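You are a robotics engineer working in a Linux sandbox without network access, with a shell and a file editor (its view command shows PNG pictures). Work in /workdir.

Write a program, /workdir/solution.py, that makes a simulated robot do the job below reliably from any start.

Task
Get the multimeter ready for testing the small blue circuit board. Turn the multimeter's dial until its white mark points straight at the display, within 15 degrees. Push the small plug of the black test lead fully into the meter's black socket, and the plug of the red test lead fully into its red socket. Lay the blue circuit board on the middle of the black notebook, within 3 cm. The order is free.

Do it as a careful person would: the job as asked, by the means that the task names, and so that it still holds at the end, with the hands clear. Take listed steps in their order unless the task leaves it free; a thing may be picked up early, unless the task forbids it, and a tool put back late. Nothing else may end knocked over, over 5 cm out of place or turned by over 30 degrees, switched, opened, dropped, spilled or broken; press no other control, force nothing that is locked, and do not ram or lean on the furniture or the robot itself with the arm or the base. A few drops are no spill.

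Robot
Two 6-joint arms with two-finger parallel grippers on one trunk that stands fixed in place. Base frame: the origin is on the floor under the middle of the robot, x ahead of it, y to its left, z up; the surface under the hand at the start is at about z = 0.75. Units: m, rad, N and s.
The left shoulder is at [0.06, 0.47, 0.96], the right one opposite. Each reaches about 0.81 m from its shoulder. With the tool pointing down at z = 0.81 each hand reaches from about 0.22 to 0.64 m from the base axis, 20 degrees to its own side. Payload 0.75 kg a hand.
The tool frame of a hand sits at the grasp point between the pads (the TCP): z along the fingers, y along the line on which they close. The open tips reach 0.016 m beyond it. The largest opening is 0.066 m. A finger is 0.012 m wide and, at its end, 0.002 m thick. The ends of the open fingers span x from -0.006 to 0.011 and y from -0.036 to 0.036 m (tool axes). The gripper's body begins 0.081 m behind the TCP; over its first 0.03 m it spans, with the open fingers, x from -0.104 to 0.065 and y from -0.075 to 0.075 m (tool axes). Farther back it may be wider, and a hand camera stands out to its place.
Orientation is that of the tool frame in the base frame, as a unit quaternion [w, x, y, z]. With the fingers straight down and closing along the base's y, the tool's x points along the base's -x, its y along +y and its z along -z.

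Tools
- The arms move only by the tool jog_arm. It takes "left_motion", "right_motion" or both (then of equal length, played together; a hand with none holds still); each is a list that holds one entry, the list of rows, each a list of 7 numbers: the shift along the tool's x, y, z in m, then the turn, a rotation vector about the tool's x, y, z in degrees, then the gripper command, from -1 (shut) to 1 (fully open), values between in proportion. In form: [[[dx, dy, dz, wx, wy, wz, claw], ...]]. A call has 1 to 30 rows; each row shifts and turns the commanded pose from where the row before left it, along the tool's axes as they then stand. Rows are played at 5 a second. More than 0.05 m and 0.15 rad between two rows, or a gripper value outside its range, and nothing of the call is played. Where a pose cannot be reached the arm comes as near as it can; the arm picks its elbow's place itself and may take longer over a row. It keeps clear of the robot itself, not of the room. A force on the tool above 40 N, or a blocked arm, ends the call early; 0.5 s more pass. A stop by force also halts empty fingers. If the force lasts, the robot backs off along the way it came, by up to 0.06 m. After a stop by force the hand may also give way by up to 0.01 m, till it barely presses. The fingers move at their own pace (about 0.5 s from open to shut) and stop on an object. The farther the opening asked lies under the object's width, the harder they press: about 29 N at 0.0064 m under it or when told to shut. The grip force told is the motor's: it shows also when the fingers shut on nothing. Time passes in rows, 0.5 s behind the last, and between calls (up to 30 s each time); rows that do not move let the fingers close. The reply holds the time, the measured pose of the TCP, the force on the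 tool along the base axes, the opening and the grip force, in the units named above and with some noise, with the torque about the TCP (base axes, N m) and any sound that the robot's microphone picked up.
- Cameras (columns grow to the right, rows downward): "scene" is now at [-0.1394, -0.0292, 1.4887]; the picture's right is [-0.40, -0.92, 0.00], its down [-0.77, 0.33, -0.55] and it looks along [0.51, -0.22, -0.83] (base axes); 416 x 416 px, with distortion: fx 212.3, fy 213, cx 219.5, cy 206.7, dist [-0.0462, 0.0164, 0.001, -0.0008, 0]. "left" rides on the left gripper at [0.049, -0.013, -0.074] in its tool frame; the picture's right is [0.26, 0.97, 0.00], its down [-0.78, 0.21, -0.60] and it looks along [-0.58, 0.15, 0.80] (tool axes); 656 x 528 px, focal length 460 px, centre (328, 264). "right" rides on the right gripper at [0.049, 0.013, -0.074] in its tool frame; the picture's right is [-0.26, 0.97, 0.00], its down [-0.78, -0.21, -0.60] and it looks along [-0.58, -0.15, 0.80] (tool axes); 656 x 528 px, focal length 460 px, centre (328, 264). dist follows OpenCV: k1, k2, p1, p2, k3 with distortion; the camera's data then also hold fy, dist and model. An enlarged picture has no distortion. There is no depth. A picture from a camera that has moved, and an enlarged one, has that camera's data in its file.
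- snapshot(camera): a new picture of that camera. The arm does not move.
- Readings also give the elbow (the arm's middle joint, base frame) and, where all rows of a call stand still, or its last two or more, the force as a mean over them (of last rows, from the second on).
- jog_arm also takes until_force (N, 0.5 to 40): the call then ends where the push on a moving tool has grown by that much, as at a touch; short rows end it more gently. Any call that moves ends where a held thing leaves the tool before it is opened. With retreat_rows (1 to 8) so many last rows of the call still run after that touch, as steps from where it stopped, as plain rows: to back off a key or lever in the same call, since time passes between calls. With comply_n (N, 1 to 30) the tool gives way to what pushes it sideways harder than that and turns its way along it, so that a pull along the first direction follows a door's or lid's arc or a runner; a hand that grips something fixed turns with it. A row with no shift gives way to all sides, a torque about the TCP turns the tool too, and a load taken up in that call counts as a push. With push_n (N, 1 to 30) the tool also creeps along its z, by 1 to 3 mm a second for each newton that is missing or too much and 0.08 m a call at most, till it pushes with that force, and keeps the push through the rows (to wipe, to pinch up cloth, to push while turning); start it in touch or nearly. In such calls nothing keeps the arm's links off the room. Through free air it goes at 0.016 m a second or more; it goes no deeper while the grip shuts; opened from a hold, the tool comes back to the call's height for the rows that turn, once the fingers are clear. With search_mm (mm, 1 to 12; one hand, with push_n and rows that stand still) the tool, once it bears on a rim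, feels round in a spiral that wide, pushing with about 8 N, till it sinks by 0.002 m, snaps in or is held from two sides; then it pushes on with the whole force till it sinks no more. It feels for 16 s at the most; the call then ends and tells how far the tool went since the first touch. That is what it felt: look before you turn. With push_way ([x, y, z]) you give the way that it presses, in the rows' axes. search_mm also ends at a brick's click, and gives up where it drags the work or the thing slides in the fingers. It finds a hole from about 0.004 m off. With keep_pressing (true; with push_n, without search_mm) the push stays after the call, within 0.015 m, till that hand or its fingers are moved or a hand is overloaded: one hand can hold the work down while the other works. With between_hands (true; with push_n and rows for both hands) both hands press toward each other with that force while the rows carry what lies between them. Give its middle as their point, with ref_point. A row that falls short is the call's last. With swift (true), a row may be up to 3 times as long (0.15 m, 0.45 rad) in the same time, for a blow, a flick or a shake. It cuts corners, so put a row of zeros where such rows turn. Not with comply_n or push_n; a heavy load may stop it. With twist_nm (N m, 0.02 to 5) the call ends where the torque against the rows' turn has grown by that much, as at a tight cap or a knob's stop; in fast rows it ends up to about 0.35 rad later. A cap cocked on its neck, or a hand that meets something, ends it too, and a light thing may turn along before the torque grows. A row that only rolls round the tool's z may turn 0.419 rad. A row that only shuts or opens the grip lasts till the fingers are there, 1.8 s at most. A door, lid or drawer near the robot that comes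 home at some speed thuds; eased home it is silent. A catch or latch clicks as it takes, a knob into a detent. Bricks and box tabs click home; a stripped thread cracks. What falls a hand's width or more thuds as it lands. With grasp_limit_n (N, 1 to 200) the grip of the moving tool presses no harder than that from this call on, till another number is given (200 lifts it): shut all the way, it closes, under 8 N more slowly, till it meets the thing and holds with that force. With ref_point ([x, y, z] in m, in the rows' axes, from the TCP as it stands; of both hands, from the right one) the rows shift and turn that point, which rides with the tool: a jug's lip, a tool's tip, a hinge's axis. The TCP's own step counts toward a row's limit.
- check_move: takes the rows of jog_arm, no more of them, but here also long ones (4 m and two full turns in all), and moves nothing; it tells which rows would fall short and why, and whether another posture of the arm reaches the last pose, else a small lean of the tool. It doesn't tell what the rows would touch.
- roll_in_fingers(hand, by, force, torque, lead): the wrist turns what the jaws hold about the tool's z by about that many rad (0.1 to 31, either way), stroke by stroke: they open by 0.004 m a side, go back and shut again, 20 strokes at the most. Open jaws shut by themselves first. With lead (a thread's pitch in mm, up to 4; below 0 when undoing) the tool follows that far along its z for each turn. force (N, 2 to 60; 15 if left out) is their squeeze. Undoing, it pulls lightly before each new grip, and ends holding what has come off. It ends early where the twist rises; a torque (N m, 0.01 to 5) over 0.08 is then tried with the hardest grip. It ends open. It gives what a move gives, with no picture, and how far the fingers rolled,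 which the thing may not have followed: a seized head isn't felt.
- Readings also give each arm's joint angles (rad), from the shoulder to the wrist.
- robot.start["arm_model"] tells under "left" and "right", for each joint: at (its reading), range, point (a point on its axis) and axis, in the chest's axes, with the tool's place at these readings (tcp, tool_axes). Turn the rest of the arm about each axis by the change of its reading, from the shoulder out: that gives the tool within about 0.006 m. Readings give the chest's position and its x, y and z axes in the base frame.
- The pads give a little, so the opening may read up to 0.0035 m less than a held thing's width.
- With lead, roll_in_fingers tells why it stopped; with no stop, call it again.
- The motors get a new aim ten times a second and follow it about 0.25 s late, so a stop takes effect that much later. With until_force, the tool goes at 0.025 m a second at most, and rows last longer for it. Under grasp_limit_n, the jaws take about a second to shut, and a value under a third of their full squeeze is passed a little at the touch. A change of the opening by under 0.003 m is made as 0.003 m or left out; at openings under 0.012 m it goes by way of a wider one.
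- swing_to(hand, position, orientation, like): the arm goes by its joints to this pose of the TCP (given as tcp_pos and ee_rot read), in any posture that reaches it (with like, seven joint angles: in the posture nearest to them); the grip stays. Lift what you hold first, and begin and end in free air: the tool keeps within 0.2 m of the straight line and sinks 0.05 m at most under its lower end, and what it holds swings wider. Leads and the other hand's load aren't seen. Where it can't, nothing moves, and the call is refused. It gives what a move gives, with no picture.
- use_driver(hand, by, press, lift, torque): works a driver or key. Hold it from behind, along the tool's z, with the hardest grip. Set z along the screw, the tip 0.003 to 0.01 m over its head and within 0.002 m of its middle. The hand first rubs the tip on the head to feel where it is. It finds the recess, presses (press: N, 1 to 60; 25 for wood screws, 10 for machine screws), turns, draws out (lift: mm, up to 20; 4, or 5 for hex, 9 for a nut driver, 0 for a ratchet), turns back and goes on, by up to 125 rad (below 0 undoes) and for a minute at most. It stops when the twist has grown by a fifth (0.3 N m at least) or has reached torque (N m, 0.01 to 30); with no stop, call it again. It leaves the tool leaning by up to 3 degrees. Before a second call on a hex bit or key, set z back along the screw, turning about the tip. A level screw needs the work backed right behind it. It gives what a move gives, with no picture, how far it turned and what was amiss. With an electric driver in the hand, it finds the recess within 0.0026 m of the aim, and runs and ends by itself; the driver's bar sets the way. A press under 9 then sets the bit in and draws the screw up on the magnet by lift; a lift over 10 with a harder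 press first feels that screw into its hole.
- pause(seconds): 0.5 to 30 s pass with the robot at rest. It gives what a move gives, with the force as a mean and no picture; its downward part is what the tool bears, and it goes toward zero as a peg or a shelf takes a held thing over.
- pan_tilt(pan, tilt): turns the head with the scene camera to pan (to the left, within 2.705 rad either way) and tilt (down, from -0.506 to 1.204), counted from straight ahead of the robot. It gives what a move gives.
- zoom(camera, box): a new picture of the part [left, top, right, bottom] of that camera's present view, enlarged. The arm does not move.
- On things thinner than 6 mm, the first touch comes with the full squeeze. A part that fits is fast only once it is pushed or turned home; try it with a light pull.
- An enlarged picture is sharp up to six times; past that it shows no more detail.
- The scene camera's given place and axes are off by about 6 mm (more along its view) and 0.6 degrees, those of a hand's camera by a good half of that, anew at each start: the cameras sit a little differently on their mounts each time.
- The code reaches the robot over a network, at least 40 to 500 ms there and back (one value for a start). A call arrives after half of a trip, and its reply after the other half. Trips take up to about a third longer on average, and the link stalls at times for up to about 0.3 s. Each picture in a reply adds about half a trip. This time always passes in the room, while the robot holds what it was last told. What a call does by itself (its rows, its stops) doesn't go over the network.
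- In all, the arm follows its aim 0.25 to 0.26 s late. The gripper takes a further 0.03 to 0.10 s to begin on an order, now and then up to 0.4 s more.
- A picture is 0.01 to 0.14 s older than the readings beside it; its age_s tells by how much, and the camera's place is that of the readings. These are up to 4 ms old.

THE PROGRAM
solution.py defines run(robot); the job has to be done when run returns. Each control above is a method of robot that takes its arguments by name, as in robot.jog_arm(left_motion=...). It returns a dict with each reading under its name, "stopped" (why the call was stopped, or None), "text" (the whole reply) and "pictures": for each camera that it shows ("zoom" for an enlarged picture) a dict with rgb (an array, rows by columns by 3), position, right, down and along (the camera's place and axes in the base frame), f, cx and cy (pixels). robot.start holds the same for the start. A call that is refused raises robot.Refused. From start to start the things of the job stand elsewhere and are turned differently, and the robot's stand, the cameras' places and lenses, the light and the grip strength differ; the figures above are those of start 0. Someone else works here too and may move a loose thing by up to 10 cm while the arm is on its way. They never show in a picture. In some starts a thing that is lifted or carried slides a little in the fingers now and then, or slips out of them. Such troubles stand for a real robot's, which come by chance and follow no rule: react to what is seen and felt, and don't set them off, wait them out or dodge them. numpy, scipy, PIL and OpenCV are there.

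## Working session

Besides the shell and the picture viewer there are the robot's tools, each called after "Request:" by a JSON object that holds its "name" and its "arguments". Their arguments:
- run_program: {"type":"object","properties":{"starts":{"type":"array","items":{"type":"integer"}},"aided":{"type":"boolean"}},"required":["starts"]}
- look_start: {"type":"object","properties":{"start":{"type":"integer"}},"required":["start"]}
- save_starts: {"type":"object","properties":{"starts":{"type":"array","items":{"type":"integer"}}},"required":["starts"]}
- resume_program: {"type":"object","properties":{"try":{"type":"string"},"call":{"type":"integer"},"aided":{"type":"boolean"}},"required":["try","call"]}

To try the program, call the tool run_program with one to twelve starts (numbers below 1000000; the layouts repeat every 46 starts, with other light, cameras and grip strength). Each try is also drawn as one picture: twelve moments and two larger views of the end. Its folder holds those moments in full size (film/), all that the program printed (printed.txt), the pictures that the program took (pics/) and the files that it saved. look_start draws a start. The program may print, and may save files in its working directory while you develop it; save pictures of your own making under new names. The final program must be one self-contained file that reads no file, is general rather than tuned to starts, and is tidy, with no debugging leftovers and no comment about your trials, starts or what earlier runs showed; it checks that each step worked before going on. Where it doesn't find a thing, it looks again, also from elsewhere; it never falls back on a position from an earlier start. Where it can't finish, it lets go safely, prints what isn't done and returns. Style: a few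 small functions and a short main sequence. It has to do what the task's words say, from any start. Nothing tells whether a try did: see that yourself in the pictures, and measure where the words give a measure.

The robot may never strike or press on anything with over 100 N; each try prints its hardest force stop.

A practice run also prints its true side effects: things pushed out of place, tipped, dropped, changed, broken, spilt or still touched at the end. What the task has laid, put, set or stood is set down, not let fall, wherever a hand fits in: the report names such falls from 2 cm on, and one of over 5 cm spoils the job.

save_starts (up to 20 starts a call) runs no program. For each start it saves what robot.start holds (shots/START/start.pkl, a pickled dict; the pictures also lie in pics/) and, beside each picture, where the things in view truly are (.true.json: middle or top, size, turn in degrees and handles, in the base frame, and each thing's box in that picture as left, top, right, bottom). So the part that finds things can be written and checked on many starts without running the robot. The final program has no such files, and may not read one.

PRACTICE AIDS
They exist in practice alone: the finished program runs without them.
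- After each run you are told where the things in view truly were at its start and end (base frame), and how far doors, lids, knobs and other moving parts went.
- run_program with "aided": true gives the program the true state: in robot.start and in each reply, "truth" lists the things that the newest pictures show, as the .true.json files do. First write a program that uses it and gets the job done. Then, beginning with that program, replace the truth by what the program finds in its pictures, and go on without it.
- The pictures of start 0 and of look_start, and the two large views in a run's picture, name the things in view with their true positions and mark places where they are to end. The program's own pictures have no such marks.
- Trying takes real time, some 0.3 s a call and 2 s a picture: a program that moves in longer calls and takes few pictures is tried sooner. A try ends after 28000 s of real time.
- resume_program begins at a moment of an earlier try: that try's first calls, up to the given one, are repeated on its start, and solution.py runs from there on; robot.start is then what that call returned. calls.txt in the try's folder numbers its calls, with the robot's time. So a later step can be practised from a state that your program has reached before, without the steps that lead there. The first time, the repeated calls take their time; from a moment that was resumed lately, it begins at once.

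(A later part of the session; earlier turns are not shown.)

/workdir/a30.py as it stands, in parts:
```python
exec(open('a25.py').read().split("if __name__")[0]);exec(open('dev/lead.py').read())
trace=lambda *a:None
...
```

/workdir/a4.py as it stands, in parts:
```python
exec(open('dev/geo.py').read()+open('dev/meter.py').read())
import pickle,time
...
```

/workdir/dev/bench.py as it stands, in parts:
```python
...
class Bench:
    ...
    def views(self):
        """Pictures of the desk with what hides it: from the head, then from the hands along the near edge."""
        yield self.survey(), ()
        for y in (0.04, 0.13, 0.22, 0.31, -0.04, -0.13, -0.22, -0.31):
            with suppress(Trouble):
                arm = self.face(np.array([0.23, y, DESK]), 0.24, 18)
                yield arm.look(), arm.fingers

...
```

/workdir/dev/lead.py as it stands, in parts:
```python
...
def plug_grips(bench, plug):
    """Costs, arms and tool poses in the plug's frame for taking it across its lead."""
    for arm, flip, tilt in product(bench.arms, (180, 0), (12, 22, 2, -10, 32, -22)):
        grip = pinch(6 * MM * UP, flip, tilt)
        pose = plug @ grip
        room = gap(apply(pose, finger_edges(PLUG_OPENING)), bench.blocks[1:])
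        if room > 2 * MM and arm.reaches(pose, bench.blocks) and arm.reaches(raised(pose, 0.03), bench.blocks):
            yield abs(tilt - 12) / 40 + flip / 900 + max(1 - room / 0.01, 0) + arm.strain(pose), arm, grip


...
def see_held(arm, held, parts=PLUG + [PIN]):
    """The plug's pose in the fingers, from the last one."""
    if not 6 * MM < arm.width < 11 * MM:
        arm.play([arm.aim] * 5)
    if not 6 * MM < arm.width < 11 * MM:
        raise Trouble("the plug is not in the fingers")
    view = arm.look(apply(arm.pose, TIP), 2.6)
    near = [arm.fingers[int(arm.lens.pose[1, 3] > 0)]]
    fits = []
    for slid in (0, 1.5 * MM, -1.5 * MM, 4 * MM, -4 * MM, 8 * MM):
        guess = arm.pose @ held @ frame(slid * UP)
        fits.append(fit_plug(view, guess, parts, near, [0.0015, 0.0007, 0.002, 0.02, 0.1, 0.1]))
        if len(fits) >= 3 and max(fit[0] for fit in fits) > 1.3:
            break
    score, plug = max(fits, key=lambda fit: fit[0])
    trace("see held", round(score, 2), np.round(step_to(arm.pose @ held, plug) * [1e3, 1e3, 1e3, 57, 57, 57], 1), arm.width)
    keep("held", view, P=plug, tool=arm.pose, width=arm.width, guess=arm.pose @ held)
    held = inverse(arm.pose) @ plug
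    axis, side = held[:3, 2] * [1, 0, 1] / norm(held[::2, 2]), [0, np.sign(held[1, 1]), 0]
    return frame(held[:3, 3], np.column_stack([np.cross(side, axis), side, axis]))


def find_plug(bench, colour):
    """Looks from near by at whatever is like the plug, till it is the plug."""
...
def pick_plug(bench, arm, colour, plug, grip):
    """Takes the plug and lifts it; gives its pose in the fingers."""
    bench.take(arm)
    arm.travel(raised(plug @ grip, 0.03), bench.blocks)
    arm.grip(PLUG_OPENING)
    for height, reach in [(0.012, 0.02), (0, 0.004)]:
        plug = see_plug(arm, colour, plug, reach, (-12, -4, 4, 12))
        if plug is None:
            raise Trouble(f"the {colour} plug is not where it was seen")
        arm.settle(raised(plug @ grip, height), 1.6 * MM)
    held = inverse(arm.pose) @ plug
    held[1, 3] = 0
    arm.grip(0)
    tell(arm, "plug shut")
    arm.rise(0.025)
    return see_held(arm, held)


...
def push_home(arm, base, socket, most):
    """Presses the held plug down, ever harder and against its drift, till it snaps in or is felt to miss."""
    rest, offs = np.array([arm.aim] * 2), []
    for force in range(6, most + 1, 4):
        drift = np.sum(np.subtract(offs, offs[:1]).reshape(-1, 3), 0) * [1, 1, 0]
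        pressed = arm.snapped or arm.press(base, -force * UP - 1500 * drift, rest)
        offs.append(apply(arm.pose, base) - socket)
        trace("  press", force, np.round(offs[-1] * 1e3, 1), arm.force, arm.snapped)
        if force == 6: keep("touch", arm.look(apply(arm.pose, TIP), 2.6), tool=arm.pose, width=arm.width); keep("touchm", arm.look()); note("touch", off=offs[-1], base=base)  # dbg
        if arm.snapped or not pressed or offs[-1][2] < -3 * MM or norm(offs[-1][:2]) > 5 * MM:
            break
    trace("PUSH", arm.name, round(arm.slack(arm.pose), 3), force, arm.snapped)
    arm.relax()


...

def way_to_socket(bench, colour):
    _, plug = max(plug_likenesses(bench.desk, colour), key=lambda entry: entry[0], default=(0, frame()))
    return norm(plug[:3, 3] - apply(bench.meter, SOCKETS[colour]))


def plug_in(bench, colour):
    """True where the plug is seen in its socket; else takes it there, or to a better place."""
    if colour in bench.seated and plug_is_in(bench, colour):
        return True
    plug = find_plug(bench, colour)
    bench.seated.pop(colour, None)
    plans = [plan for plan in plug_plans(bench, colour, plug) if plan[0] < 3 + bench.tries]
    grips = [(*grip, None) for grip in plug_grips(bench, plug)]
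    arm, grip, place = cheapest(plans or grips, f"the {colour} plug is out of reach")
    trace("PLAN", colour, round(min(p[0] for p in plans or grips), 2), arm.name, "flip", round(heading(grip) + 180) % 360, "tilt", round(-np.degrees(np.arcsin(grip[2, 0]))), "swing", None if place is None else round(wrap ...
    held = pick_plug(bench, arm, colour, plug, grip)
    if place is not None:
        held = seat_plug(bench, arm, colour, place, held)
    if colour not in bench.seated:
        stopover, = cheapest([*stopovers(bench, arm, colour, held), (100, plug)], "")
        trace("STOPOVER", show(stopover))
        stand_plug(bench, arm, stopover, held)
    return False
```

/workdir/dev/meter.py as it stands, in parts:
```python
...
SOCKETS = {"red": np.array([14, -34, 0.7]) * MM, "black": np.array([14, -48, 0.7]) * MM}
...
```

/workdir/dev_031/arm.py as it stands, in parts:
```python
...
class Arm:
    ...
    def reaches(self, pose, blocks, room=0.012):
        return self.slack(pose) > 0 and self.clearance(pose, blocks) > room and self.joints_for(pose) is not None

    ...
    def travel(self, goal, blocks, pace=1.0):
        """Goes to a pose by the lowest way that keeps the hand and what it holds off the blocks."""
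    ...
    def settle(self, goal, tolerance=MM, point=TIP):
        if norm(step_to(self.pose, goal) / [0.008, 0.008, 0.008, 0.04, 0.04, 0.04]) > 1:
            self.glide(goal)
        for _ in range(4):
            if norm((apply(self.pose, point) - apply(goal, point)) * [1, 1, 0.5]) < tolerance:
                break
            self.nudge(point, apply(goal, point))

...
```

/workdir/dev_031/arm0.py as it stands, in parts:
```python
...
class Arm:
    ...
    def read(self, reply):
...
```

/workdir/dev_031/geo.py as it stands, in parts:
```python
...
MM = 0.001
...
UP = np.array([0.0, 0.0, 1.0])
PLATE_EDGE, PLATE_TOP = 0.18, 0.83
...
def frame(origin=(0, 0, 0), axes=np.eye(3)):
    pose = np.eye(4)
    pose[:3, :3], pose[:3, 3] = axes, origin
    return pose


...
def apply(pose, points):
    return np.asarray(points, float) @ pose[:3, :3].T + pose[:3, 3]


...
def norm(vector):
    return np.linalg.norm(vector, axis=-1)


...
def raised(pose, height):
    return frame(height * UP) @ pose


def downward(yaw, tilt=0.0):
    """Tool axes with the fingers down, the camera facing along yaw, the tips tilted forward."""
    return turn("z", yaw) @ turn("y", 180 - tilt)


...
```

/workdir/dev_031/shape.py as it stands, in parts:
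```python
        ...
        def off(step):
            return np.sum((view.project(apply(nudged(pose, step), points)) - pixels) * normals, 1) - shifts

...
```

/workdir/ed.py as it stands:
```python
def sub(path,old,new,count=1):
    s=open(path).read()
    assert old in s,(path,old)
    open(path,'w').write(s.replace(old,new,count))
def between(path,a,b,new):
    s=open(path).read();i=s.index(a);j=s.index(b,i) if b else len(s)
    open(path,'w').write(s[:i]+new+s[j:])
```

View /workdir/pics/m.png

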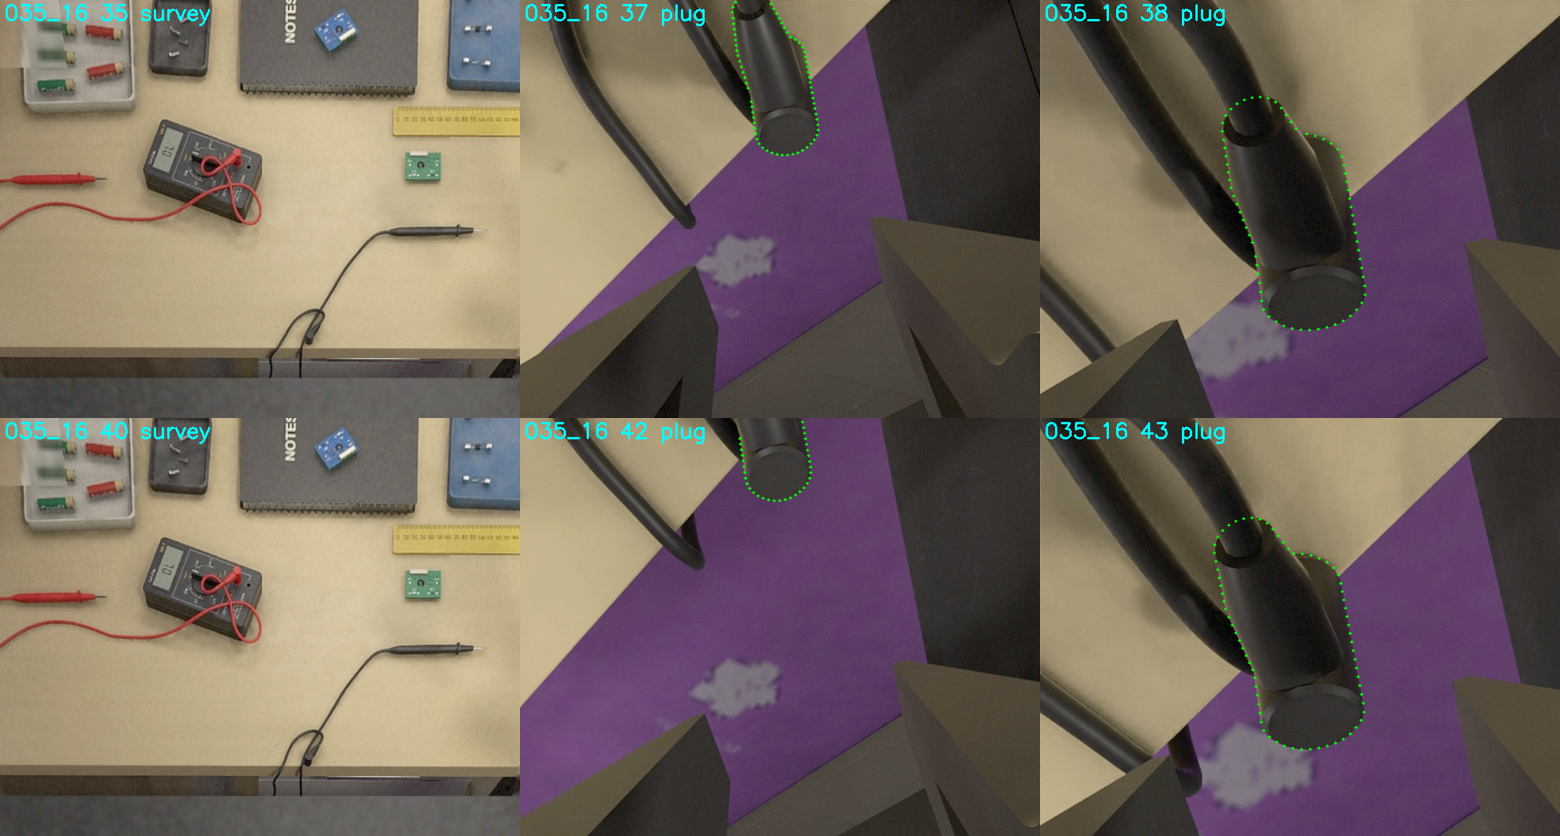

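```bash
cd /workdir; cat > ps.py <<'E'
import sys,glob,re
for run in sorted(sum([glob.glob(f'runs/{r}_start*') for r in sys.argv[1:]],[])):
    L=open(run+'/log.txt').read().split('\n');P=[];plan=''
    for k,l in enumerate(L):
        if l.startswith('PLAN r') or l.startswith('PLAN bl'): plan=' '.join(l.split()[3:8])
        if l.startswith('  press'):
            if not P: pre=re.findall(r'\[(.*?)\]',[x for x in L[k-3:k] if 'nudge' in x][-1])[1]
            P.append(re.findall(r'\[(.*?)\]',l)[0])
        if l.startswith('PUSH'):
            print(run[5:].replace('_start','_'),plan,'|',' '.join(l.split()[2:]),'| pre',' '.join(pre.split()),'| first',' '.join(P[0].split()),'| last',' '.join(P[-1].split()));P=[]
E
python3 ps.py 031 035
```

```text
031_1 right flip 180 tilt 22 | 0.04 18 True | pre 0.2 -0.2 0.8 | first 0. -0.6 1.7 | last -0.5 -1.9 0.7
031_1 left flip 180 tilt 22 | 0.07 10 True | pre -0.3 -0.5 0. | first -0.2 -0.4 0.7 | last -0.8 0.5 -0.4
031_10 right flip 0 tilt 22 | 0.032 6 True | pre 0.1 -0.6 0.2 | first -0.2 -1.6 0.1 | last -0.2 -1.6 0.1
031_10 left flip 180 tilt 32 | 0.056 26 False | pre -0.1 0.1 0.6 | first -0.7 -0. 0.5 | last -0.7 1.7 -3.7
031_11 left flip 0 tilt 2 | 0.098 10 True | pre -1.2 1.3 0. | first -1.1 0.9 0.7 | last -1.3 1.3 -0.5
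031_11 left flip 180 tilt 2 | 0.105 14 True | pre 0.1 -0.1 2.3 | first -0.1 0.2 3.2 | last -0.3 0.1 1.8
031_12 right flip 180 tilt 12 | 0.052 14 True | pre 0.1 1. 2. | first -0.8 0.4 0.5 | last -0.6 -0.1 -0.8
031_13 left flip 180 tilt 32 | 0.075 34 False | pre -0.1 0.3 0.2 | first -0.4 0.5 1. | last -1.6 2.1 -1.7
031_13 left flip 180 tilt 32 | 0.044 34 False | pre 0.2 -0.9 2. | first 0.2 0.2 1.5 | last -1. 2.7 -1.6
031_13 left flip 180 tilt 32 | 0.02 26 True | pre 0.1 -0.4 0.8 | first -0.3 0.4 1.7 | last -0.6 1.3 0.2
031_14 left flip 0 tilt 12 | 0.081 10 True | pre 0.8 -0.1 1.4 | first 1. 0.2 1.9 | last 1.4 2.5 0.9
031_15 left flip 180 tilt 22 | 0.185 6 True | pre 0.3 0.2 1.3 | first -0.5 0.1 1.5 | last -0.5 0.1 1.5
031_15 left flip 0 tilt -10 | 0.096 10 True | pre 0.2 0. 1.9 | first -0.2 -0. 1.7 | last -0.2 0.2 0.6
031_8 left flip 0 tilt 12 | 0.074 34 False | pre -0.5 0.4 -1.1 | first -0.4 0.4 -0.2 | last -0.4 0.4 -1.8
031_8 left flip 0 tilt 12 | 0.072 18 True | pre -0.1 -0.6 0.5 | first 0.1 -0.5 1.3 | last -0.5 -0. 0.4
035_10 right flip 0 tilt 22 | 0.032 6 True | pre 0.2 0.2 0.2 | first -0. -0.8 0.1 | last -0. -0.8 0.1
035_10 left flip 0 tilt 32 | 0.076 22 True | pre -0.2 -0.1 0.4 | first -0.1 0.8 -0. | last -0.8 2. -1.6
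035_12 right flip 180 tilt 12 | 0.05 14 True | pre 0.4 -0.3 -0. | first 0.2 -0.3 0.9 | last -0. -0.7 -0.4
035_12 left flip 180 tilt 32 | 0.055 6 True | pre 0.8 0.4 1.3 | first -0.5 2.1 -0.9 | last -0.5 2.1 -0.9
035_13 left flip 180 tilt 32 | 0.071 34 False | pre 0.3 -0.7 1.9 | first -0. -0.1 1.1 | last -0.4 -0.1 -3.
035_13 left flip 180 tilt 32 | 0.062 34 False | pre 0. -0.4 0.4 | first -0.1 0.3 1.3 | last -1.7 2.2 -1.9
035_13 left flip 180 tilt 32 | 0.03 22 True | pre -0.6 0.8 0.4 | first -0.7 1.1 1.3 | last -2. 2.1 -0.4
035_13 right flip 180 tilt 22 | 0.093 6 True | pre 1.6 -0.5 1.2 | first 1.3 -3. -1. | last 1.3 -3. -1.
035_14 left flip 180 tilt 12 | 0.08 22 True | pre -0.1 -0.3 0.2 | first -0.3 -0.2 1. | last -0.4 0.1 -0.4
035_14 left flip 180 tilt 2 | 0.082 14 True | pre 0.5 -0.9 2.2 | first 0.9 -1.2 3. | last 0.6 -0.3 1.8
035_16 left flip 180 tilt 12 | 0.037 14 True | pre 0.1 0.2 0.7 | first -0.3 0.4 1. | last -0.6 0.8 -0.1
035_16 right flip 180 tilt 32 | 0.079 30 True | pre 0. -0.3 0.2 | first 0.1 -0.6 1.1 | last -1.1 -1.6 -1.5
035_17 right flip 0 tilt 12 | 0.05 34 False | pre 0.3 -0.1 0.8 | first 1.5 -1.7 -0.3 | last 0.5 -2.2 -6.3
035_17 right flip 180 tilt 12 | 0.145 10 True | pre -0.2 0.2 0. | first -0. -0.3 0.7 | last -0.5 -1.3 -0.2
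035_18 left flip 180 tilt 12 | 0.083 10 True | pre -0.1 0.1 1. | first -0.1 -0.2 1.3 | last -0.2 0.7 0.2
035_18 left flip 0 tilt 2 | 0.055 10 True | pre 0.5 -0.2 1.5 | first 0.6 -0. 2.3 | last 0.2 0.2 1.2
035_8 right flip 180 tilt 32 | 0.009 18 True | pre -0.6 -0.4 1. | first -0.6 -1.6 1.7 | last -1.1 -3.1 -0.1
035_8 left flip 0 tilt 2 | 0.073 26 True | pre 0.1 -0.2 1. | first 0.1 -0.5 1.8 | last -0.2 -0.1 -1.2
```

```bash
cd /workdir; python3 - <<'E'
from ed import *
s=open('dev/lead.py').read()
s=s.replace('6 * MM < arm.width < 11 * MM','4.5 * MM < arm.width < 11 * MM')
open('dev/lead.py','w').write(s)
sub('dev/lead.py','arm.travel(raised(plug @ grip, 0.03), bench.blocks)','arm.travel(backed(plug @ grip, 0.033), bench.blocks)')
sub('dev/lead.py','arm.settle(raised(plug @ grip, height), 1.6 * MM)','arm.settle(backed(plug @ grip, height), 1.6 * MM)')
sub('dev/lead.py','for height, reach in [(0.012, 0.02), (0, 0.004)]:','for height, reach in [(0.013, 0.02), (0, 0.004)]:')
sub('dev/lead.py','arm.reaches(pose, bench.blocks) and arm.reaches(raised(pose, 0.03), bench.blocks):\n            yield abs(tilt - 12)','arm.reaches(pose, bench.blocks) and arm.reaches(backed(pose, 0.033), bench.blocks):\n            yield abs(tilt - 12)')
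sub('dev/geo.py','def downward(','''def backed(pose, distance):
    return pose @ frame(-distance * UP)


def downward(''')
sub('dev/lead.py','''        if arm.snapped or not pressed or offs[-1][2] < -3 * MM or norm(offs[-1][:2]) > 5 * MM:
''','''        beside = len(offs) > 1 and offs[0][2] < 0 and norm(offs[0][:2]) > 1.5 * MM
        if arm.snapped or not pressed or beside or offs[-1][2] < -3 * MM or norm(offs[-1][:2]) > 5 * MM:
''')
between('dev/lead.py','def way_to_socket','def plug_in(','''def precedence(bench, colour):
    """Least for the plug to be taken first: one near its socket, where the other lead would come to lie
    on it, or near the desk's edge, where the other lead could sweep it off."""
    try:
        plug = find_plug(bench, colour)[:3, 3]
    except Trouble:
        return np.inf
    return norm(plug - apply(bench.meter, SOCKETS[colour])) - 4 * max(PLATE_EDGE + 0.06 - plug[0], 0)


''')
sub('dev/main.py','way_to_socket(bench, colour)','precedence(bench, colour)')
sub('dev/main.py',"[:900])","[:600])")
E
./mk.sh xlib.py main.py
```

```text
(no output)
```

Request:
{"name": "run_program", "arguments": {"starts": [17,0,2,3,5,7,9,15,19,52], "aided": true}}

```text
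start 17: the program ran to its end; ended at 1747 s after 652 calls; force stops 0; side effects: none; picture: runs/036_start17/film.png
truly, at the start (base frame, m): range dial middle [0.376, -0.046, 0.78], turned to 45.0 degrees (shut 0.0, open 270.0); multimeter middle [0.377, -0.042, 0.763], turned -12.0 degrees; salvaged circuit board middle [0.385, -0.175, 0.754], turned -126.0 degrees; notebook middle [0.603, -0.114, 0.756], turned 174.0 degrees; case screw middle [0.502, 0.058, 0.756], turned 50.0 degrees; test lead middle [0.242, 0.12, 0.748]; case screw middle [0.516, 0.047, 0.756], turned -50.0 degrees; small battery middle [0.479, 0.138, 0.759], turned -78.0 degrees; test probe middle [0.348, 0.19, 0.755], turned -90.0 degrees; screw tray middle [0.525, 0.05, 0.756], turned -94.0 degrees; case screw middle [0.529, 0.056, 0.756], turned 5.0 degrees; spare circuit board middle [0.37, -0.24, 0.754], turned -90.0 degrees; case screw middle [0.543, 0.044, 0.756], turned -10.0 degrees; small battery middle [0.461, 0.196, 0.759], turned -87.0 degrees; test lead middle [0.189, -0.027, 0.728]; small battery middle [0.524, 0.139, 0.759], turned -98.0 degrees
truly, at the end (base frame, m): range dial middle [0.376, -0.054, 0.78], turned to 135.0 degrees (shut 0.0, open 270.0); test lead plug middle [0.205, -0.119, 0.756], turned -24.0 degrees; multimeter middle [0.377, -0.05, 0.763], turned -12.0 degrees; test lead plug middle [0.378, -0.086, 0.784], turned -47.0 degrees; salvaged circuit board middle [0.595, -0.108, 0.767], turned -145.0 degrees; notebook middle [0.603, -0.114, 0.756], turned 174.0 degrees; test probe middle [0.292, -0.26, 0.755], turned -89.0 degrees; spare circuit board middle [0.37, -0.24, 0.754], turned -90.0 degrees; steel parts dish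 middle [0.3, -0.48, 0.771], turned -90.0 degrees; test probe middle [0.348, 0.19, 0.755], turned -90.0 degrees; ruler middle [0.426, -0.36, 0.751], turned -90.0 degrees; test lead middle [0.279, 0.108, 0.755]; glass fuse middle [0.492, -0.302, 0.757], turned -98.0 degrees; small battery middle [0.461, 0.196, 0.759], turned -87.0 degrees; power resistor middle [0.486, -0.408, 0.758], turned -84.0 degrees; small battery middle [0.495, 0.195, 0.759], turned -91.0 degrees
truly, parts that move: range dial turns from 0 (shut) to 270 (open) degrees: 45 at the start, 44.6 to 135 on the way, 135 at the end; computer power button slides from 0 (shut) to 2 (open) mm: -0 at the start, -0 to -0 on the way, -0 at the end
Trying again: the blue board is not where it was seen.
Trying again: the black plug was not found.
Trying again: the black plug lies on its side.
Trying again: a place is out of the right arm's reach.
Trying again: the black plug was not found.
Trying again: the black plug was not found.
Trying again: the plug is not in the fingers.
Trying again: the black plug is not where it was seen.
Trying again: the black plug was not found.
Trying again: the black plug is not where it was seen.
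Not done: the black plug.
PLAN red 0.93 right flip 0 tilt 22 swing 60
PUSH right 0.088 6 True
LYING black
PLAN black 2.07 right flip 0 tilt 32 swing -90
PLAN black 2.26 right flip 0 tilt 32 swing -90
PLAN black 2.07 right flip 0 tilt 32 swing -90
STOPOVER [ 215.9 -118.1  751.6] yaw 149.0 z [0. 0. 1.]
PLAN black 2.32 right flip 0 tilt 32 swing -90
PLAN black 0.51 right flip 180 tilt 2 swing 0

start 0: the program ran to its end; ended at 453 s after 227 calls; force stops 0; side effects: meter was pushed out of place; picture: runs/036_start0/film.png
truly, at the start (base frame, m): range dial middle [0.349, -0.048, 0.78], turned to 45.0 degrees (shut 0.0, open 270.0); multimeter middle [0.353, -0.048, 0.763], turned -95.0 degrees; salvaged circuit board middle [0.3, -0.166, 0.754], turned -109.0 degrees; notebook middle [0.59, -0.138, 0.756], turned -90.0 degrees; test probe middle [0.348, 0.19, 0.755], turned -90.0 degrees; small battery middle [0.479, 0.138, 0.759], turned -78.0 degrees; case screw middle [0.502, 0.057, 0.756], turned 50.0 degrees; case screw middle [0.516, 0.047, 0.756], turned -50.0 degrees; power resistor middle [0.486, -0.408, 0.758], turned -84.0 degrees; test lead middle [0.27, -0.082, 0.753]; ruler middle [0.426, -0.36, 0.751], turned -90.0 degrees; small battery middle [0.461, 0.196, 0.759], turned -87.0 degrees; test lead middle [0.244, 0.162, 0.743]; case screw middle [0.529, 0.056, 0.756], turned 5.0 degrees; screw tray middle [0.525, 0.05, 0.756], turned -94.0 degrees; small battery middle [0.524, 0.139, 0.759], turned -98.0 degrees
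truly, at the end (base frame, m): range dial middle [0.45, -0.074, 0.78], turned to 135.0 degrees (shut 0.0, open 270.0); test lead plug middle [0.46, -0.128, 0.784], turned 103.0 degrees; multimeter middle [0.45, -0.07, 0.763], turned -5.0 degrees; test lead plug middle [0.456, -0.106, 0.784], turned -31.0 degrees; salvaged circuit board middle [0.594, -0.132, 0.767], turned -149.0 degrees; notebook middle [0.59, -0.138, 0.756], turned -90.0 degrees; test probe middle [0.292, -0.26, 0.755], turned -90.0 degrees; spare circuit board middle [0.37, -0.24, 0.754], turned -90.0 degrees; test probe middle [0.348, 0.19, 0.755], turned -90.0 degrees; steel parts dish middle [0.3, -0.48, 0.771], turned -90.0 degrees; ruler middle [0.426, -0.36, 0.751], turned -90.0 degrees; test lead middle [0.314, 0.112, 0.755]; small battery middle [0.461, 0.196, 0.759], turned -87.0 degrees; glass fuse middle [0.492, -0.303, 0.757], turned -98.0 degrees; test lead middle [0.424, -0.122, 0.76]; power resistor middle [0.486, -0.408, 0.758], turned -84.0 degrees
truly, parts that move: range dial turns from 0 (shut) to 270 (open) degrees: 45 at the start, 44.8 to 135 on the way, 135 at the end
Trying again: the multimeter is not where it was seen.
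All done.
PLAN red 0.9 right flip 0 tilt 12 swing 60
PUSH right 0.154 14 True
PLAN black 0.86 right flip 180 tilt 12 swing 15
PUSH right 0.136 18 True

start 2: the program ran to its end; ended at 392 s after 206 calls; force stops 0; side effects: none; picture: runs/036_start2/film.png
truly, at the start (base frame, m): range dial middle [0.366, -0.05, 0.78], turned to 45.0 degrees (shut 0.0, open 270.0); multimeter middle [0.37, -0.05, 0.763], turned -90.0 degrees; salvaged circuit board middle [0.346, -0.128, 0.754], turned 168.0 degrees; notebook middle [0.603, -0.176, 0.756], turned -180.0 degrees; test probe middle [0.352, 0.14, 0.755], turned -90.0 degrees; test lead middle [0.296, 0.144, 0.752]; small battery middle [0.479, 0.088, 0.759], turned -78.0 degrees; small battery middle [0.461, 0.146, 0.759], turned -87.0 degrees; test lead middle [0.279, -0.054, 0.754]; case screw middle [0.502, 0.008, 0.756], turned 50.0 degrees; small battery middle [0.495, 0.145, 0.759], turned -91.0 degrees; glass fuse middle [0.492, -0.352, 0.757], turned -98.0 degrees; small battery middle [0.524, 0.089, 0.759], turned -98.0 degrees; battery tray middle [0.51, 0.12, 0.758], turned -88.0 degrees; spare circuit board middle [0.37, -0.29, 0.754], turned -90.0 degrees; case screw middle [0.516, -0.003, 0.756], turned -50.0 degrees
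truly, at the end (base frame, m): range dial middle [0.362, -0.049, 0.78], turned to 135.0 degrees (shut 0.0, open 270.0); test lead plug middle [0.309, -0.065, 0.784], turned 14.0 degrees; multimeter middle [0.366, -0.049, 0.763], turned -90.0 degrees; test lead plug middle [0.329, -0.058, 0.784], turned -94.0 degrees; salvaged circuit board middle [0.591, -0.175, 0.767], turned 117.0 degrees; notebook middle [0.603, -0.176, 0.756], turned -180.0 degrees; test probe middle [0.288, -0.31, 0.755], turned -90.0 degrees; spare circuit board middle [0.37, -0.29, 0.754], turned -90.0 degrees; test lead middle [0.303, 0.139, 0.755]; steel parts dish middle [0.3, -0.53, 0.771], turned -90.0 degrees; test probe middle [0.352, 0.14, 0.755], turned -90.0 degrees; ruler middle [0.426, -0.41, 0.751], turned -90.0 degrees; glass fuse middle [0.492, -0.352, 0.757], turned -98.0 degrees; plastic jug middle [0.384, 0.587, 0.818], turned -10.0 degrees; computer tower middle [0.601, 0.367, 0.935], turned -90.0 degrees; test lead middle [0.269, -0.046, 0.755]
truly, parts that move: range dial turns from 0 (shut) to 270 (open) degrees: 45 at the start, 44.7 to 135 on the way, 135 at the end
All done.
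PLAN red 1.04 left flip 180 tilt 22 swing 90
PUSH left 0.046 26 True
PLAN black 0.8 right flip 180 tilt 12 swing 15
PUSH right 0.134 14 True

start 3: the program ran to its end; ended at 438 s after 216 calls; force stops 0; side effects: none; picture: runs/036_start3/film.png
truly, at the start (base frame, m): range dial middle [0.28, -0.019, 0.78], turned to 45.0 degrees (shut 0.0, open 270.0); test lead plug middle [0.408, -0.117, 0.758], turned 94.0 degrees; multimeter middle [0.276, -0.019, 0.763], turned 95.0 degrees; salvaged circuit board middle [0.39, -0.036, 0.754], turned -16.0 degrees; notebook middle [0.56, -0.13, 0.756], turned -90.0 degrees; spare circuit board middle [0.37, -0.24, 0.754], turned -90.0 degrees; test probe middle [0.292, -0.26, 0.755], turned -89.0 degrees; glass fuse middle [0.492, -0.303, 0.757], turned -98.0 degrees; ruler middle [0.426, -0.36, 0.751], turned -90.0 degrees; blown fuse middle [0.532, -0.304, 0.757], turned -88.0 degrees; test lead middle [0.285, -0.018, 0.758]; glass fuse middle [0.572, -0.305, 0.757], turned -78.0 degrees; test probe middle [0.348, 0.19, 0.755], turned -90.0 degrees; parts tray middle [0.535, -0.37, 0.758], turned -92.0 degrees; test lead middle [0.285, 0.225, 0.753]; power resistor middle [0.53, -0.41, 0.758], turned -89.0 degrees
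truly, at the end (base frame, m): range dial middle [0.285, -0.012, 0.78], turned to 134.9 degrees (shut 0.0, open 270.0); test lead plug middle [0.336, 0.009, 0.784], turned -173.0 degrees; multimeter middle [0.281, -0.013, 0.763], turned 98.0 degrees; test lead plug middle [0.311, 0.007, 0.784], turned -7.0 degrees; salvaged circuit board middle [0.56, -0.132, 0.767], turned -56.0 degrees; notebook middle [0.56, -0.13, 0.756], turned -90.0 degrees; test probe middle [0.292, -0.26, 0.755], turned -89.0 degrees; test lead middle [0.299, 0.2, 0.755]; spare circuit board middle [0.37, -0.24, 0.754], turned -90.0 degrees; steel parts dish middle [0.3, -0.48, 0.771], turned -90.0 degrees; test probe middle [0.348, 0.19, 0.755], turned -90.0 degrees; ruler middle [0.426, -0.36, 0.751], turned -90.0 degrees; glass fuse middle [0.492, -0.303, 0.757], turned -98.0 degrees; small battery middle [0.461, 0.196, 0.759], turned -87.0 degrees; power resistor middle [0.486, -0.408, 0.758], turned -84.0 degrees; small battery middle [0.495, 0.195, 0.759], turned -91.0 degrees
truly, parts that move: range dial turns from 0 (shut) to 270 (open) degrees: 45 at the start, 44.6 to 134.9 on the way, 134.9 at the end
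All done.
PLAN red 1.41 left flip 180 tilt 2 swing -15
PUSH left 0.055 18 True
PLAN black 0.9 right flip 0 tilt 12 swing 0
PUSH right 0.067 14 True

start 5: the program ran to its end; ended at 512 s after 265 calls; force stops 0; side effects: none; picture: runs/036_start5/film.png
truly, at the start (base frame, m): range dial middle [0.415, -0.021, 0.78], turned to 45.0 degrees (shut 0.0, open 270.0); test lead plug middle [0.361, -0.161, 0.757], turned 60.0 degrees; multimeter middle [0.416, -0.017, 0.763], turned -20.0 degrees; test lead plug middle [0.284, 0.18, 0.757], turned 28.0 degrees; salvaged circuit board middle [0.433, -0.126, 0.754], turned 111.0 degrees; notebook middle [0.627, -0.116, 0.756], turned -112.0 degrees; test probe middle [0.342, -0.26, 0.755], turned -90.0 degrees; spare circuit board middle [0.42, -0.24, 0.754], turned -90.0 degrees; test lead middle [0.255, -0.049, 0.743]; glass fuse middle [0.542, -0.303, 0.757], turned -98.0 degrees; ruler middle [0.476, -0.36, 0.751], turned -90.0 degrees; blown fuse middle [0.582, -0.304, 0.757], turned -88.0 degrees; test probe middle [0.398, 0.19, 0.755], turned -90.0 degrees; test lead middle [0.304, 0.242, 0.75]; glass fuse middle [0.622, -0.305, 0.757], turned -78.0 degrees; parts tray middle [0.585, -0.37, 0.758], turned -92.0 degrees
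truly, at the end (base frame, m): range dial middle [0.414, -0.02, 0.78], turned to 135.0 degrees (shut 0.0, open 270.0); test lead plug middle [0.411, -0.075, 0.784], turned 70.0 degrees; multimeter middle [0.416, -0.016, 0.763], turned -18.0 degrees; test lead plug middle [0.418, -0.051, 0.784], turned -104.0 degrees; salvaged circuit board middle [0.62, -0.115, 0.767], turned 32.0 degrees; notebook middle [0.627, -0.116, 0.756], turned -112.0 degrees; test probe middle [0.342, -0.26, 0.755], turned -90.0 degrees; steel parts dish middle [0.35, -0.48, 0.771], turned -90.0 degrees; spare circuit board middle [0.42, -0.24, 0.754], turned -90.0 degrees; test probe middle [0.398, 0.19, 0.755], turned -90.0 degrees; ruler middle [0.476, -0.36, 0.751], turned -90.0 degrees; test lead middle [0.38, 0.068, 0.767]; small battery middle [0.511, 0.196, 0.759], turned -87.0 degrees; test lead middle [0.258, -0.047, 0.74]; glass fuse middle [0.542, -0.303, 0.757], turned -98.0 degrees; power resistor middle [0.536, -0.408, 0.758], turned -84.0 degrees
truly, parts that move: range dial turns from 0 (shut) to 270 (open) degrees: 45 at the start, 44 to 135.3 on the way, 135 at the end
Trying again: the right arm was stopped: stopped in row 17 (right hand): the held thing left the tool; the commanded pose is now the measured one.
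All done.
STOP right [6.  3.8 0.8] 0.079 stopped in row 17 (right hand
PLAN black 0.21 right flip 180 tilt 12 swing 0
PUSH right 0.088 22 True
PLAN red 0.0 left flip 0 tilt 12 swing None
STOPOVER [270.  30. 750.] yaw 150.0 z [0. 0. 1.]
PLAN red 1.06 right flip 0 tilt 12 swing 0
PUSH right 0.085 22 True

start 7: the program ran to its end; ended at 370 s after 210 calls; force stops 0; side effects: none; picture: runs/036_start7/film.png
truly, at the start (base frame, m): range dial middle [0.364, -0.011, 0.78], turned to 45.0 degrees (shut 0.0, open 270.0); multimeter middle [0.36, -0.011, 0.763], turned 96.0 degrees; salvaged circuit board middle [0.307, -0.092, 0.754], turned -103.0 degrees; notebook middle [0.561, -0.112, 0.756], turned 84.0 degrees; test lead middle [0.297, 0.233, 0.754]; test probe middle [0.35, 0.24, 0.756], turned -90.0 degrees; small battery middle [0.479, 0.188, 0.759], turned -78.0 degrees; case screw middle [0.502, 0.107, 0.756], turned 50.0 degrees; test probe middle [0.292, -0.21, 0.755], turned -89.0 degrees; case screw middle [0.516, 0.097, 0.756], turned -50.0 degrees; spare circuit board middle [0.37, -0.19, 0.754], turned -90.0 degrees; small battery middle [0.461, 0.246, 0.759], turned -87.0 degrees; screw tray middle [0.525, 0.1, 0.756], turned -94.0 degrees; case screw middle [0.529, 0.106, 0.756], turned 5.0 degrees; small battery middle [0.524, 0.189, 0.759], turned -98.0 degrees; case screw middle [0.544, 0.094, 0.756], turned -10.0 degrees
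truly, at the end (base frame, m): range dial middle [0.368, -0.012, 0.78], turned to 135.0 degrees (shut 0.0, open 270.0); test lead plug middle [0.415, 0.001, 0.784], turned 93.0 degrees; multimeter middle [0.364, -0.012, 0.763], turned 96.0 degrees; test lead plug middle [0.395, 0.006, 0.784], turned -8.0 degrees; salvaged circuit board middle [0.554, -0.107, 0.767], turned -144.0 degrees; notebook middle [0.561, -0.112, 0.756], turned 84.0 degrees; steel parts dish middle [0.3, -0.43, 0.771], turned -90.0 degrees; test probe middle [0.292, -0.21, 0.755], turned -89.0 degrees; test probe middle [0.35, 0.24, 0.756], turned -90.0 degrees; test lead middle [0.326, 0.201, 0.76]; spare circuit board middle [0.37, -0.19, 0.754], turned -90.0 degrees; ruler middle [0.426, -0.31, 0.751], turned -90.0 degrees; computer power button middle [0.455, 0.547, 1.121], slid to -0.0 (shut 0.0, open 0.002); small battery middle [0.461, 0.246, 0.759], turned -87.0 degrees; power resistor middle [0.486, -0.358, 0.758], turned -84.0 degrees; glass fuse middle [0.492, -0.253, 0.757], turned -98.0 degrees
truly, parts that move: range dial turns from 0 (shut) to 270 (open) degrees: 45 at the start, 44.9 to 135 on the way, 135 at the end; computer power button slides from 0 (shut) to 2 (open) mm: -0 at the start, -0 to -0 on the way, -0 at the end
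All done.
PLAN black 2.13 left flip 0 tilt 12 swing -90
PUSH left 0.046 18 True
PLAN red 1.0 left flip 0 tilt -22 swing -15
PUSH left 0.069 6 True

start 9: the program ran to its end; ended at 382 s after 210 calls; force stops 0; side effects: none; picture: runs/036_start9/film.png
truly, at the start (base frame, m): range dial middle [0.386, 0.045, 0.78], turned to 45.0 degrees (shut 0.0, open 270.0); multimeter middle [0.385, 0.041, 0.763], turned 168.0 degrees; salvaged circuit board middle [0.405, -0.08, 0.754], turned 131.0 degrees; notebook middle [0.59, -0.097, 0.756], turned -78.0 degrees; test lead middle [0.309, 0.236, 0.752]; test probe middle [0.348, 0.24, 0.755], turned -90.0 degrees; small battery middle [0.479, 0.188, 0.759], turned -78.0 degrees; small battery middle [0.461, 0.246, 0.759], turned -87.0 degrees; case screw middle [0.502, 0.108, 0.756], turned 50.0 degrees; spare circuit board middle [0.37, -0.19, 0.754], turned -90.0 degrees; small battery middle [0.495, 0.245, 0.759], turned -91.0 degrees; case screw middle [0.516, 0.097, 0.756], turned -50.0 degrees; small battery middle [0.524, 0.189, 0.759], turned -98.0 degrees; test probe middle [0.292, -0.21, 0.755], turned -90.0 degrees; battery tray middle [0.51, 0.22, 0.758], turned -88.0 degrees; case screw middle [0.529, 0.106, 0.756], turned 5.0 degrees
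truly, at the end (base frame, m): range dial middle [0.381, 0.048, 0.78], turned to 135.0 degrees (shut 0.0, open 270.0); test lead plug middle [0.377, 0.103, 0.784], turned -89.0 degrees; multimeter middle [0.381, 0.044, 0.763], turned 169.0 degrees; test lead plug middle [0.369, 0.081, 0.784], turned 27.0 degrees; salvaged circuit board middle [0.594, -0.099, 0.767], turned 124.0 degrees; notebook middle [0.59, -0.097, 0.756], turned -78.0 degrees; test lead middle [0.315, 0.233, 0.756]; steel parts dish middle [0.3, -0.43, 0.771], turned -90.0 degrees; test probe middle [0.348, 0.24, 0.755], turned -90.0 degrees; test probe middle [0.292, -0.21, 0.755], turned -89.0 degrees; spare circuit board middle [0.37, -0.19, 0.754], turned -90.0 degrees; ruler middle [0.426, -0.31, 0.751], turned -90.0 degrees; small battery middle [0.461, 0.246, 0.759], turned -87.0 degrees; power resistor middle [0.486, -0.358, 0.758], turned -84.0 degrees; small battery middle [0.495, 0.245, 0.759], turned -91.0 degrees; small battery middle [0.479, 0.188, 0.759], turned -78.0 degrees
truly, parts that move: range dial turns from 0 (shut) to 270 (open) degrees: 45 at the start, 44.3 to 135 on the way, 135 at the end
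All done.
PLAN red 0.4 left flip 180 tilt 12 swing -45
PUSH left 0.095 22 True
PLAN black 1.94 left flip 180 tilt 22 swing 15
PUSH left 0.158 14 True

start 15: the program ran to its end; ended at 402 s after 213 calls; force stops 0; side effects: none; picture: runs/036_start15/film.png
truly, at the start (base frame, m): range dial middle [0.39, 0.098, 0.78], turned to 45.0 degrees (shut 0.0, open 270.0); test lead plug middle [0.39, -0.032, 0.757], turned -31.0 degrees; multimeter middle [0.391, 0.094, 0.763], turned -172.0 degrees; salvaged circuit board middle [0.401, -0.128, 0.754], turned 135.0 degrees; notebook middle [0.619, -0.065, 0.756], turned 1.0 degrees; test lead middle [0.345, 0.168, 0.755]; test probe middle [0.402, 0.24, 0.755], turned -90.0 degrees; test probe middle [0.342, -0.21, 0.755], turned -89.0 degrees; test lead middle [0.249, 0.016, 0.723]; small battery middle [0.529, 0.188, 0.759], turned -78.0 degrees; spare circuit board middle [0.42, -0.19, 0.754], turned -90.0 degrees; small battery middle [0.511, 0.246, 0.759], turned -87.0 degrees; case screw middle [0.552, 0.107, 0.756], turned 50.0 degrees; case screw middle [0.566, 0.097, 0.756], turned -50.0 degrees; small battery middle [0.545, 0.245, 0.759], turned -91.0 degrees; small battery middle [0.574, 0.189, 0.759], turned -98.0 degrees
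truly, at the end (base frame, m): range dial middle [0.39, 0.1, 0.78], turned to 135.0 degrees (shut 0.0, open 270.0); test lead plug middle [0.364, 0.146, 0.784], turned 7.0 degrees; multimeter middle [0.391, 0.096, 0.763], turned -173.0 degrees; test lead plug middle [0.371, 0.127, 0.784], turned 83.0 degrees; salvaged circuit board middle [0.613, -0.065, 0.767], turned 126.0 degrees; notebook middle [0.619, -0.065, 0.756], turned 1.0 degrees; steel parts dish middle [0.35, -0.43, 0.771], turned -90.0 degrees; test lead middle [0.335, 0.181, 0.756]; test probe middle [0.342, -0.21, 0.755], turned -89.0 degrees; test probe middle [0.402, 0.24, 0.755], turned -90.0 degrees; spare circuit board middle [0.42, -0.19, 0.754], turned -90.0 degrees; ruler middle [0.476, -0.31, 0.751], turned -90.0 degrees; small battery middle [0.511, 0.246, 0.759], turned -87.0 degrees; power resistor middle [0.536, -0.358, 0.758], turned -84.0 degrees; small battery middle [0.545, 0.245, 0.759], turned -91.0 degrees; small battery middle [0.529, 0.188, 0.759], turned -78.0 degrees
truly, parts that move: range dial turns from 0 (shut) to 270 (open) degrees: 45 at the start, 44.4 to 135 on the way, 135 at the end
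All done.
PLAN red 0.65 left flip 0 tilt 2 swing -15
PUSH left 0.131 10 True
PLAN black 2.18 left flip 180 tilt 12 swing 90
PUSH left 0.161 14 True

start 19: the program ran to its end; ended at 591 s after 305 calls; force stops 0; side effects: none; picture: runs/036_start19/film.png
truly, at the start (base frame, m): range dial middle [0.36, 0.087, 0.78], turned to 45.0 degrees (shut 0.0, open 270.0); multimeter middle [0.359, 0.083, 0.763], turned 161.0 degrees; test lead plug middle [0.383, 0.191, 0.757], turned 154.0 degrees; salvaged circuit board middle [0.358, -0.103, 0.754], turned 160.0 degrees; notebook middle [0.593, -0.118, 0.756], turned -86.0 degrees; spare circuit board middle [0.37, -0.19, 0.754], turned -90.0 degrees; test probe middle [0.291, -0.21, 0.756], turned -90.0 degrees; glass fuse middle [0.492, -0.253, 0.757], turned -98.0 degrees; ruler middle [0.426, -0.31, 0.751], turned -90.0 degrees; test probe middle [0.348, 0.24, 0.755], turned -90.0 degrees; test lead middle [0.369, 0.25, 0.757]; blown fuse middle [0.532, -0.254, 0.757], turned -88.0 degrees; small battery middle [0.479, 0.188, 0.759], turned -78.0 degrees; small battery middle [0.461, 0.246, 0.759], turned -87.0 degrees; glass fuse middle [0.572, -0.255, 0.757], turned -78.0 degrees; parts tray middle [0.535, -0.32, 0.758], turned -92.0 degrees
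truly, at the end (base frame, m): range dial middle [0.356, 0.088, 0.78], turned to 135.0 degrees (shut 0.0, open 270.0); test lead plug middle [0.357, 0.143, 0.784], turned -94.0 degrees; multimeter middle [0.355, 0.084, 0.763], turned 163.0 degrees; test lead plug middle [0.358, 0.123, 0.784], turned 164.0 degrees; salvaged circuit board middle [0.591, -0.123, 0.767], turned 124.0 degrees; notebook middle [0.593, -0.118, 0.756], turned -86.0 degrees; steel parts dish middle [0.3, -0.43, 0.771], turned -90.0 degrees; test probe middle [0.348, 0.24, 0.755], turned -90.0 degrees; test probe middle [0.291, -0.21, 0.756], turned -90.0 degrees; test lead middle [0.361, 0.227, 0.763]; ruler middle [0.426, -0.31, 0.751], turned -90.0 degrees; spare circuit board middle [0.37, -0.19, 0.754], turned -90.0 degrees; small battery middle [0.461, 0.246, 0.759], turned -87.0 degrees; power resistor middle [0.486, -0.358, 0.758], turned -84.0 degrees; glass fuse middle [0.492, -0.253, 0.757], turned -98.0 degrees; small battery middle [0.495, 0.245, 0.759], turned -91.0 degrees
truly, parts that move: range dial turns from 0 (shut) to 270 (open) degrees: 45 at the start, 44.3 to 135 on the way, 135 at the end
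Trying again: the black plug was not found.
All done.
PLAN red 0.5 left flip 0 tilt 12 swing 90
PUSH left 0.168 22 True
PLAN black 0.0 right flip 0 tilt 12 swing None
STOPOVER [330. -30. 750.] yaw 150.0 z [0. 0. 1.]
PLAN black 2.2 left flip 180 tilt 22 swing 15
PUSH left 0.191 18 True

start 52: the program ran to its end; ended at 372 s after 216 calls; force stops 0; side effects: none; picture: runs/036_start52/film.png
truly, at the start (base frame, m): range dial middle [0.306, 0.128, 0.78], turned to 45.0 degrees (shut 0.0, open 270.0); multimeter middle [0.308, 0.132, 0.763], turned -29.0 degrees; salvaged circuit board middle [0.364, -0.047, 0.754], turned 32.0 degrees; notebook middle [0.52, 0.014, 0.756], turned -92.0 degrees; test probe middle [0.352, 0.29, 0.755], turned -90.0 degrees; small battery middle [0.479, 0.238, 0.759], turned -78.0 degrees; small battery middle [0.461, 0.296, 0.759], turned -87.0 degrees; case screw middle [0.502, 0.157, 0.756], turned 50.0 degrees; test lead middle [0.344, 0.351, 0.754]; small battery middle [0.495, 0.295, 0.759], turned -91.0 degrees; small battery middle [0.524, 0.239, 0.759], turned -98.0 degrees; case screw middle [0.516, 0.147, 0.756], turned -50.0 degrees; battery tray middle [0.51, 0.27, 0.758], turned -88.0 degrees; case screw middle [0.529, 0.156, 0.756], turned 5.0 degrees; screw tray middle [0.525, 0.15, 0.756], turned -94.0 degrees; small battery middle [0.529, 0.295, 0.759], turned -95.0 degrees
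truly, at the end (base frame, m): range dial middle [0.305, 0.13, 0.78], turned to 135.0 degrees (shut 0.0, open 270.0); test lead plug middle [0.292, 0.075, 0.784], turned 77.0 degrees; multimeter middle [0.307, 0.133, 0.763], turned -29.0 degrees; test lead plug middle [0.302, 0.099, 0.784], turned -105.0 degrees; salvaged circuit board middle [0.515, 0.011, 0.767], turned 43.0 degrees; notebook middle [0.52, 0.014, 0.756], turned -92.0 degrees; steel parts dish middle [0.3, -0.38, 0.771], turned -90.0 degrees; test lead middle [0.336, 0.331, 0.759]; test probe middle [0.352, 0.29, 0.755], turned -90.0 degrees; test probe middle [0.292, -0.16, 0.755], turned -89.0 degrees; ruler middle [0.426, -0.26, 0.751], turned -90.0 degrees; small battery middle [0.461, 0.296, 0.759], turned -87.0 degrees; spare circuit board middle [0.37, -0.14, 0.754], turned -90.0 degrees; power resistor middle [0.486, -0.308, 0.758], turned -84.0 degrees; small battery middle [0.479, 0.238, 0.759], turned -78.0 degrees; small battery middle [0.495, 0.295, 0.759], turned -91.0 degrees
truly, parts that move: range dial turns from 0 (shut) to 270 (open) degrees: 45 at the start, 44.5 to 135 on the way, 135 at the end
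All done.
PLAN black 0.48 right flip 180 tilt 22 swing 15
PUSH right 0.071 10 True
PLAN red 0.21 left flip 180 tilt 12 swing 15
PUSH left 0.16 18 True
```

```bash
cd /workdir; grep -n "TROUBLE\|PLAN\|PUSH\|^meter\|^mark\|dial\|board shut\|SEATED\|plug shut" runs/036_start0/log.txt | cut -c1-150; python3 - <<'E'
exec(''.join(open(f'dev/{n}.py').read() for n in ('geo','dbg','meter','shape','plug','held','off')))
S=None
for d in views('runs/036_start0'):
    for t in d['truth'] or []:
        if t['name']=='multimeter' and (t['centre'],t['yaw'])!=S: S=(t['centre'],t['yaw']);print(d['n_'],d['tag'],S)
E
```

```text
4:meter 0.53 [363.1 -55.  776. ] yaw -95.0 z [0. 0. 1.] [(array([0.43, 0.28]), array([0.9 , 0.58]))]
26:mark 181 0.89
35:dial shut None [359.6 -58.3 798.9] yaw -96.3 z [-0.006 -0.003 -1.   ] [-1.   0.2 -1.3] [0.33, -0.27, -0.02] 0.0058 29.2 []
37:dial turned None [357.7 -58.1 798. ] yaw 173.4 z [-0.003 -0.005 -1.   ] [ 8.4 14.2  2.7] [-0.26, 0.38, 0.01] 0.0058 29.4 ['heard: click, click']
41:mark 90 0.54
49:PLAN leads 139
94:PLAN red 0.9 right flip 0 tilt 12 swing 60
106:plug shut None [229.3  17.5 773.2] yaw -2.5 z [-0.21   0.015 -0.978] [ 4.  10.9 -0.6] [-0.15, -0.04, 0.08] 0.0077 28.9 []
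138:PUSH right 0.154 14 True
146:SEATED red 1.65 [-0.   0.5  2.2 -0.1 -0.2  4.5]
154:PLAN black 0.86 right flip 180 tilt 12 swing 15
163:plug shut None [ 335.3 -265.3  772.6] yaw -52.5 z [-0.117  0.16  -0.98 ] [-5.1 -3.2  4.8] [0.05, -0.01, -0.04] 0.0077 28.7 []
197:PUSH right 0.136 18 True
205:SEATED black 1.17 [-0.2 -0.2  0.9 -0.5  0.5  2.8]
214:PLAN leads 121
215:PLAN board right 0.057 [0. 0. 0.] 0.059 [ 307.4 -175.7  767.5] yaw -147.0 z [ 0.217  0.141 -0.966] [ 597.5 -150.6  780.8] yaw -149.3 z [ 0.404  0.
223:board shut None [ 307.1 -175.   766.4] yaw -146.4 z [ 0.216  0.141 -0.966] [-2.1 -1.5  5.3] [0.21, -0.22, 0.1] 0.0312 28.8 []
236:TROUBLE the multimeter is not where it was seen
239:meter 0.4 [466.2 -81.1 776. ] yaw -5.0 z [0. 0. 1.] [(array([0.42, 0.28]), array([0.89, 0.58]))]
243:mark 90 0.53
247:SEATED red 1.68 [ 0.3  0.5  2.1 -0.3  0.6  5.1]
252:SEATED black 1.47 [-0.3 -0.1  1.4  1.3 -0.1  3. ]
261:mark 91 0.96
2 sight ([0.353, -0.048, 0.763], -95.0)
8 sight ([0.353, -0.05, 0.763], -95.0)
30 touch ([0.352, -0.05, 0.763], -95.0)
32 held ([0.352, -0.051, 0.763], -95.0)
50 sight ([0.352, -0.05, 0.763], -95.0)
56 laid ([0.45, -0.07, 0.763], -6.0)
58 sight ([0.45, -0.07, 0.763], -5.0)
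```

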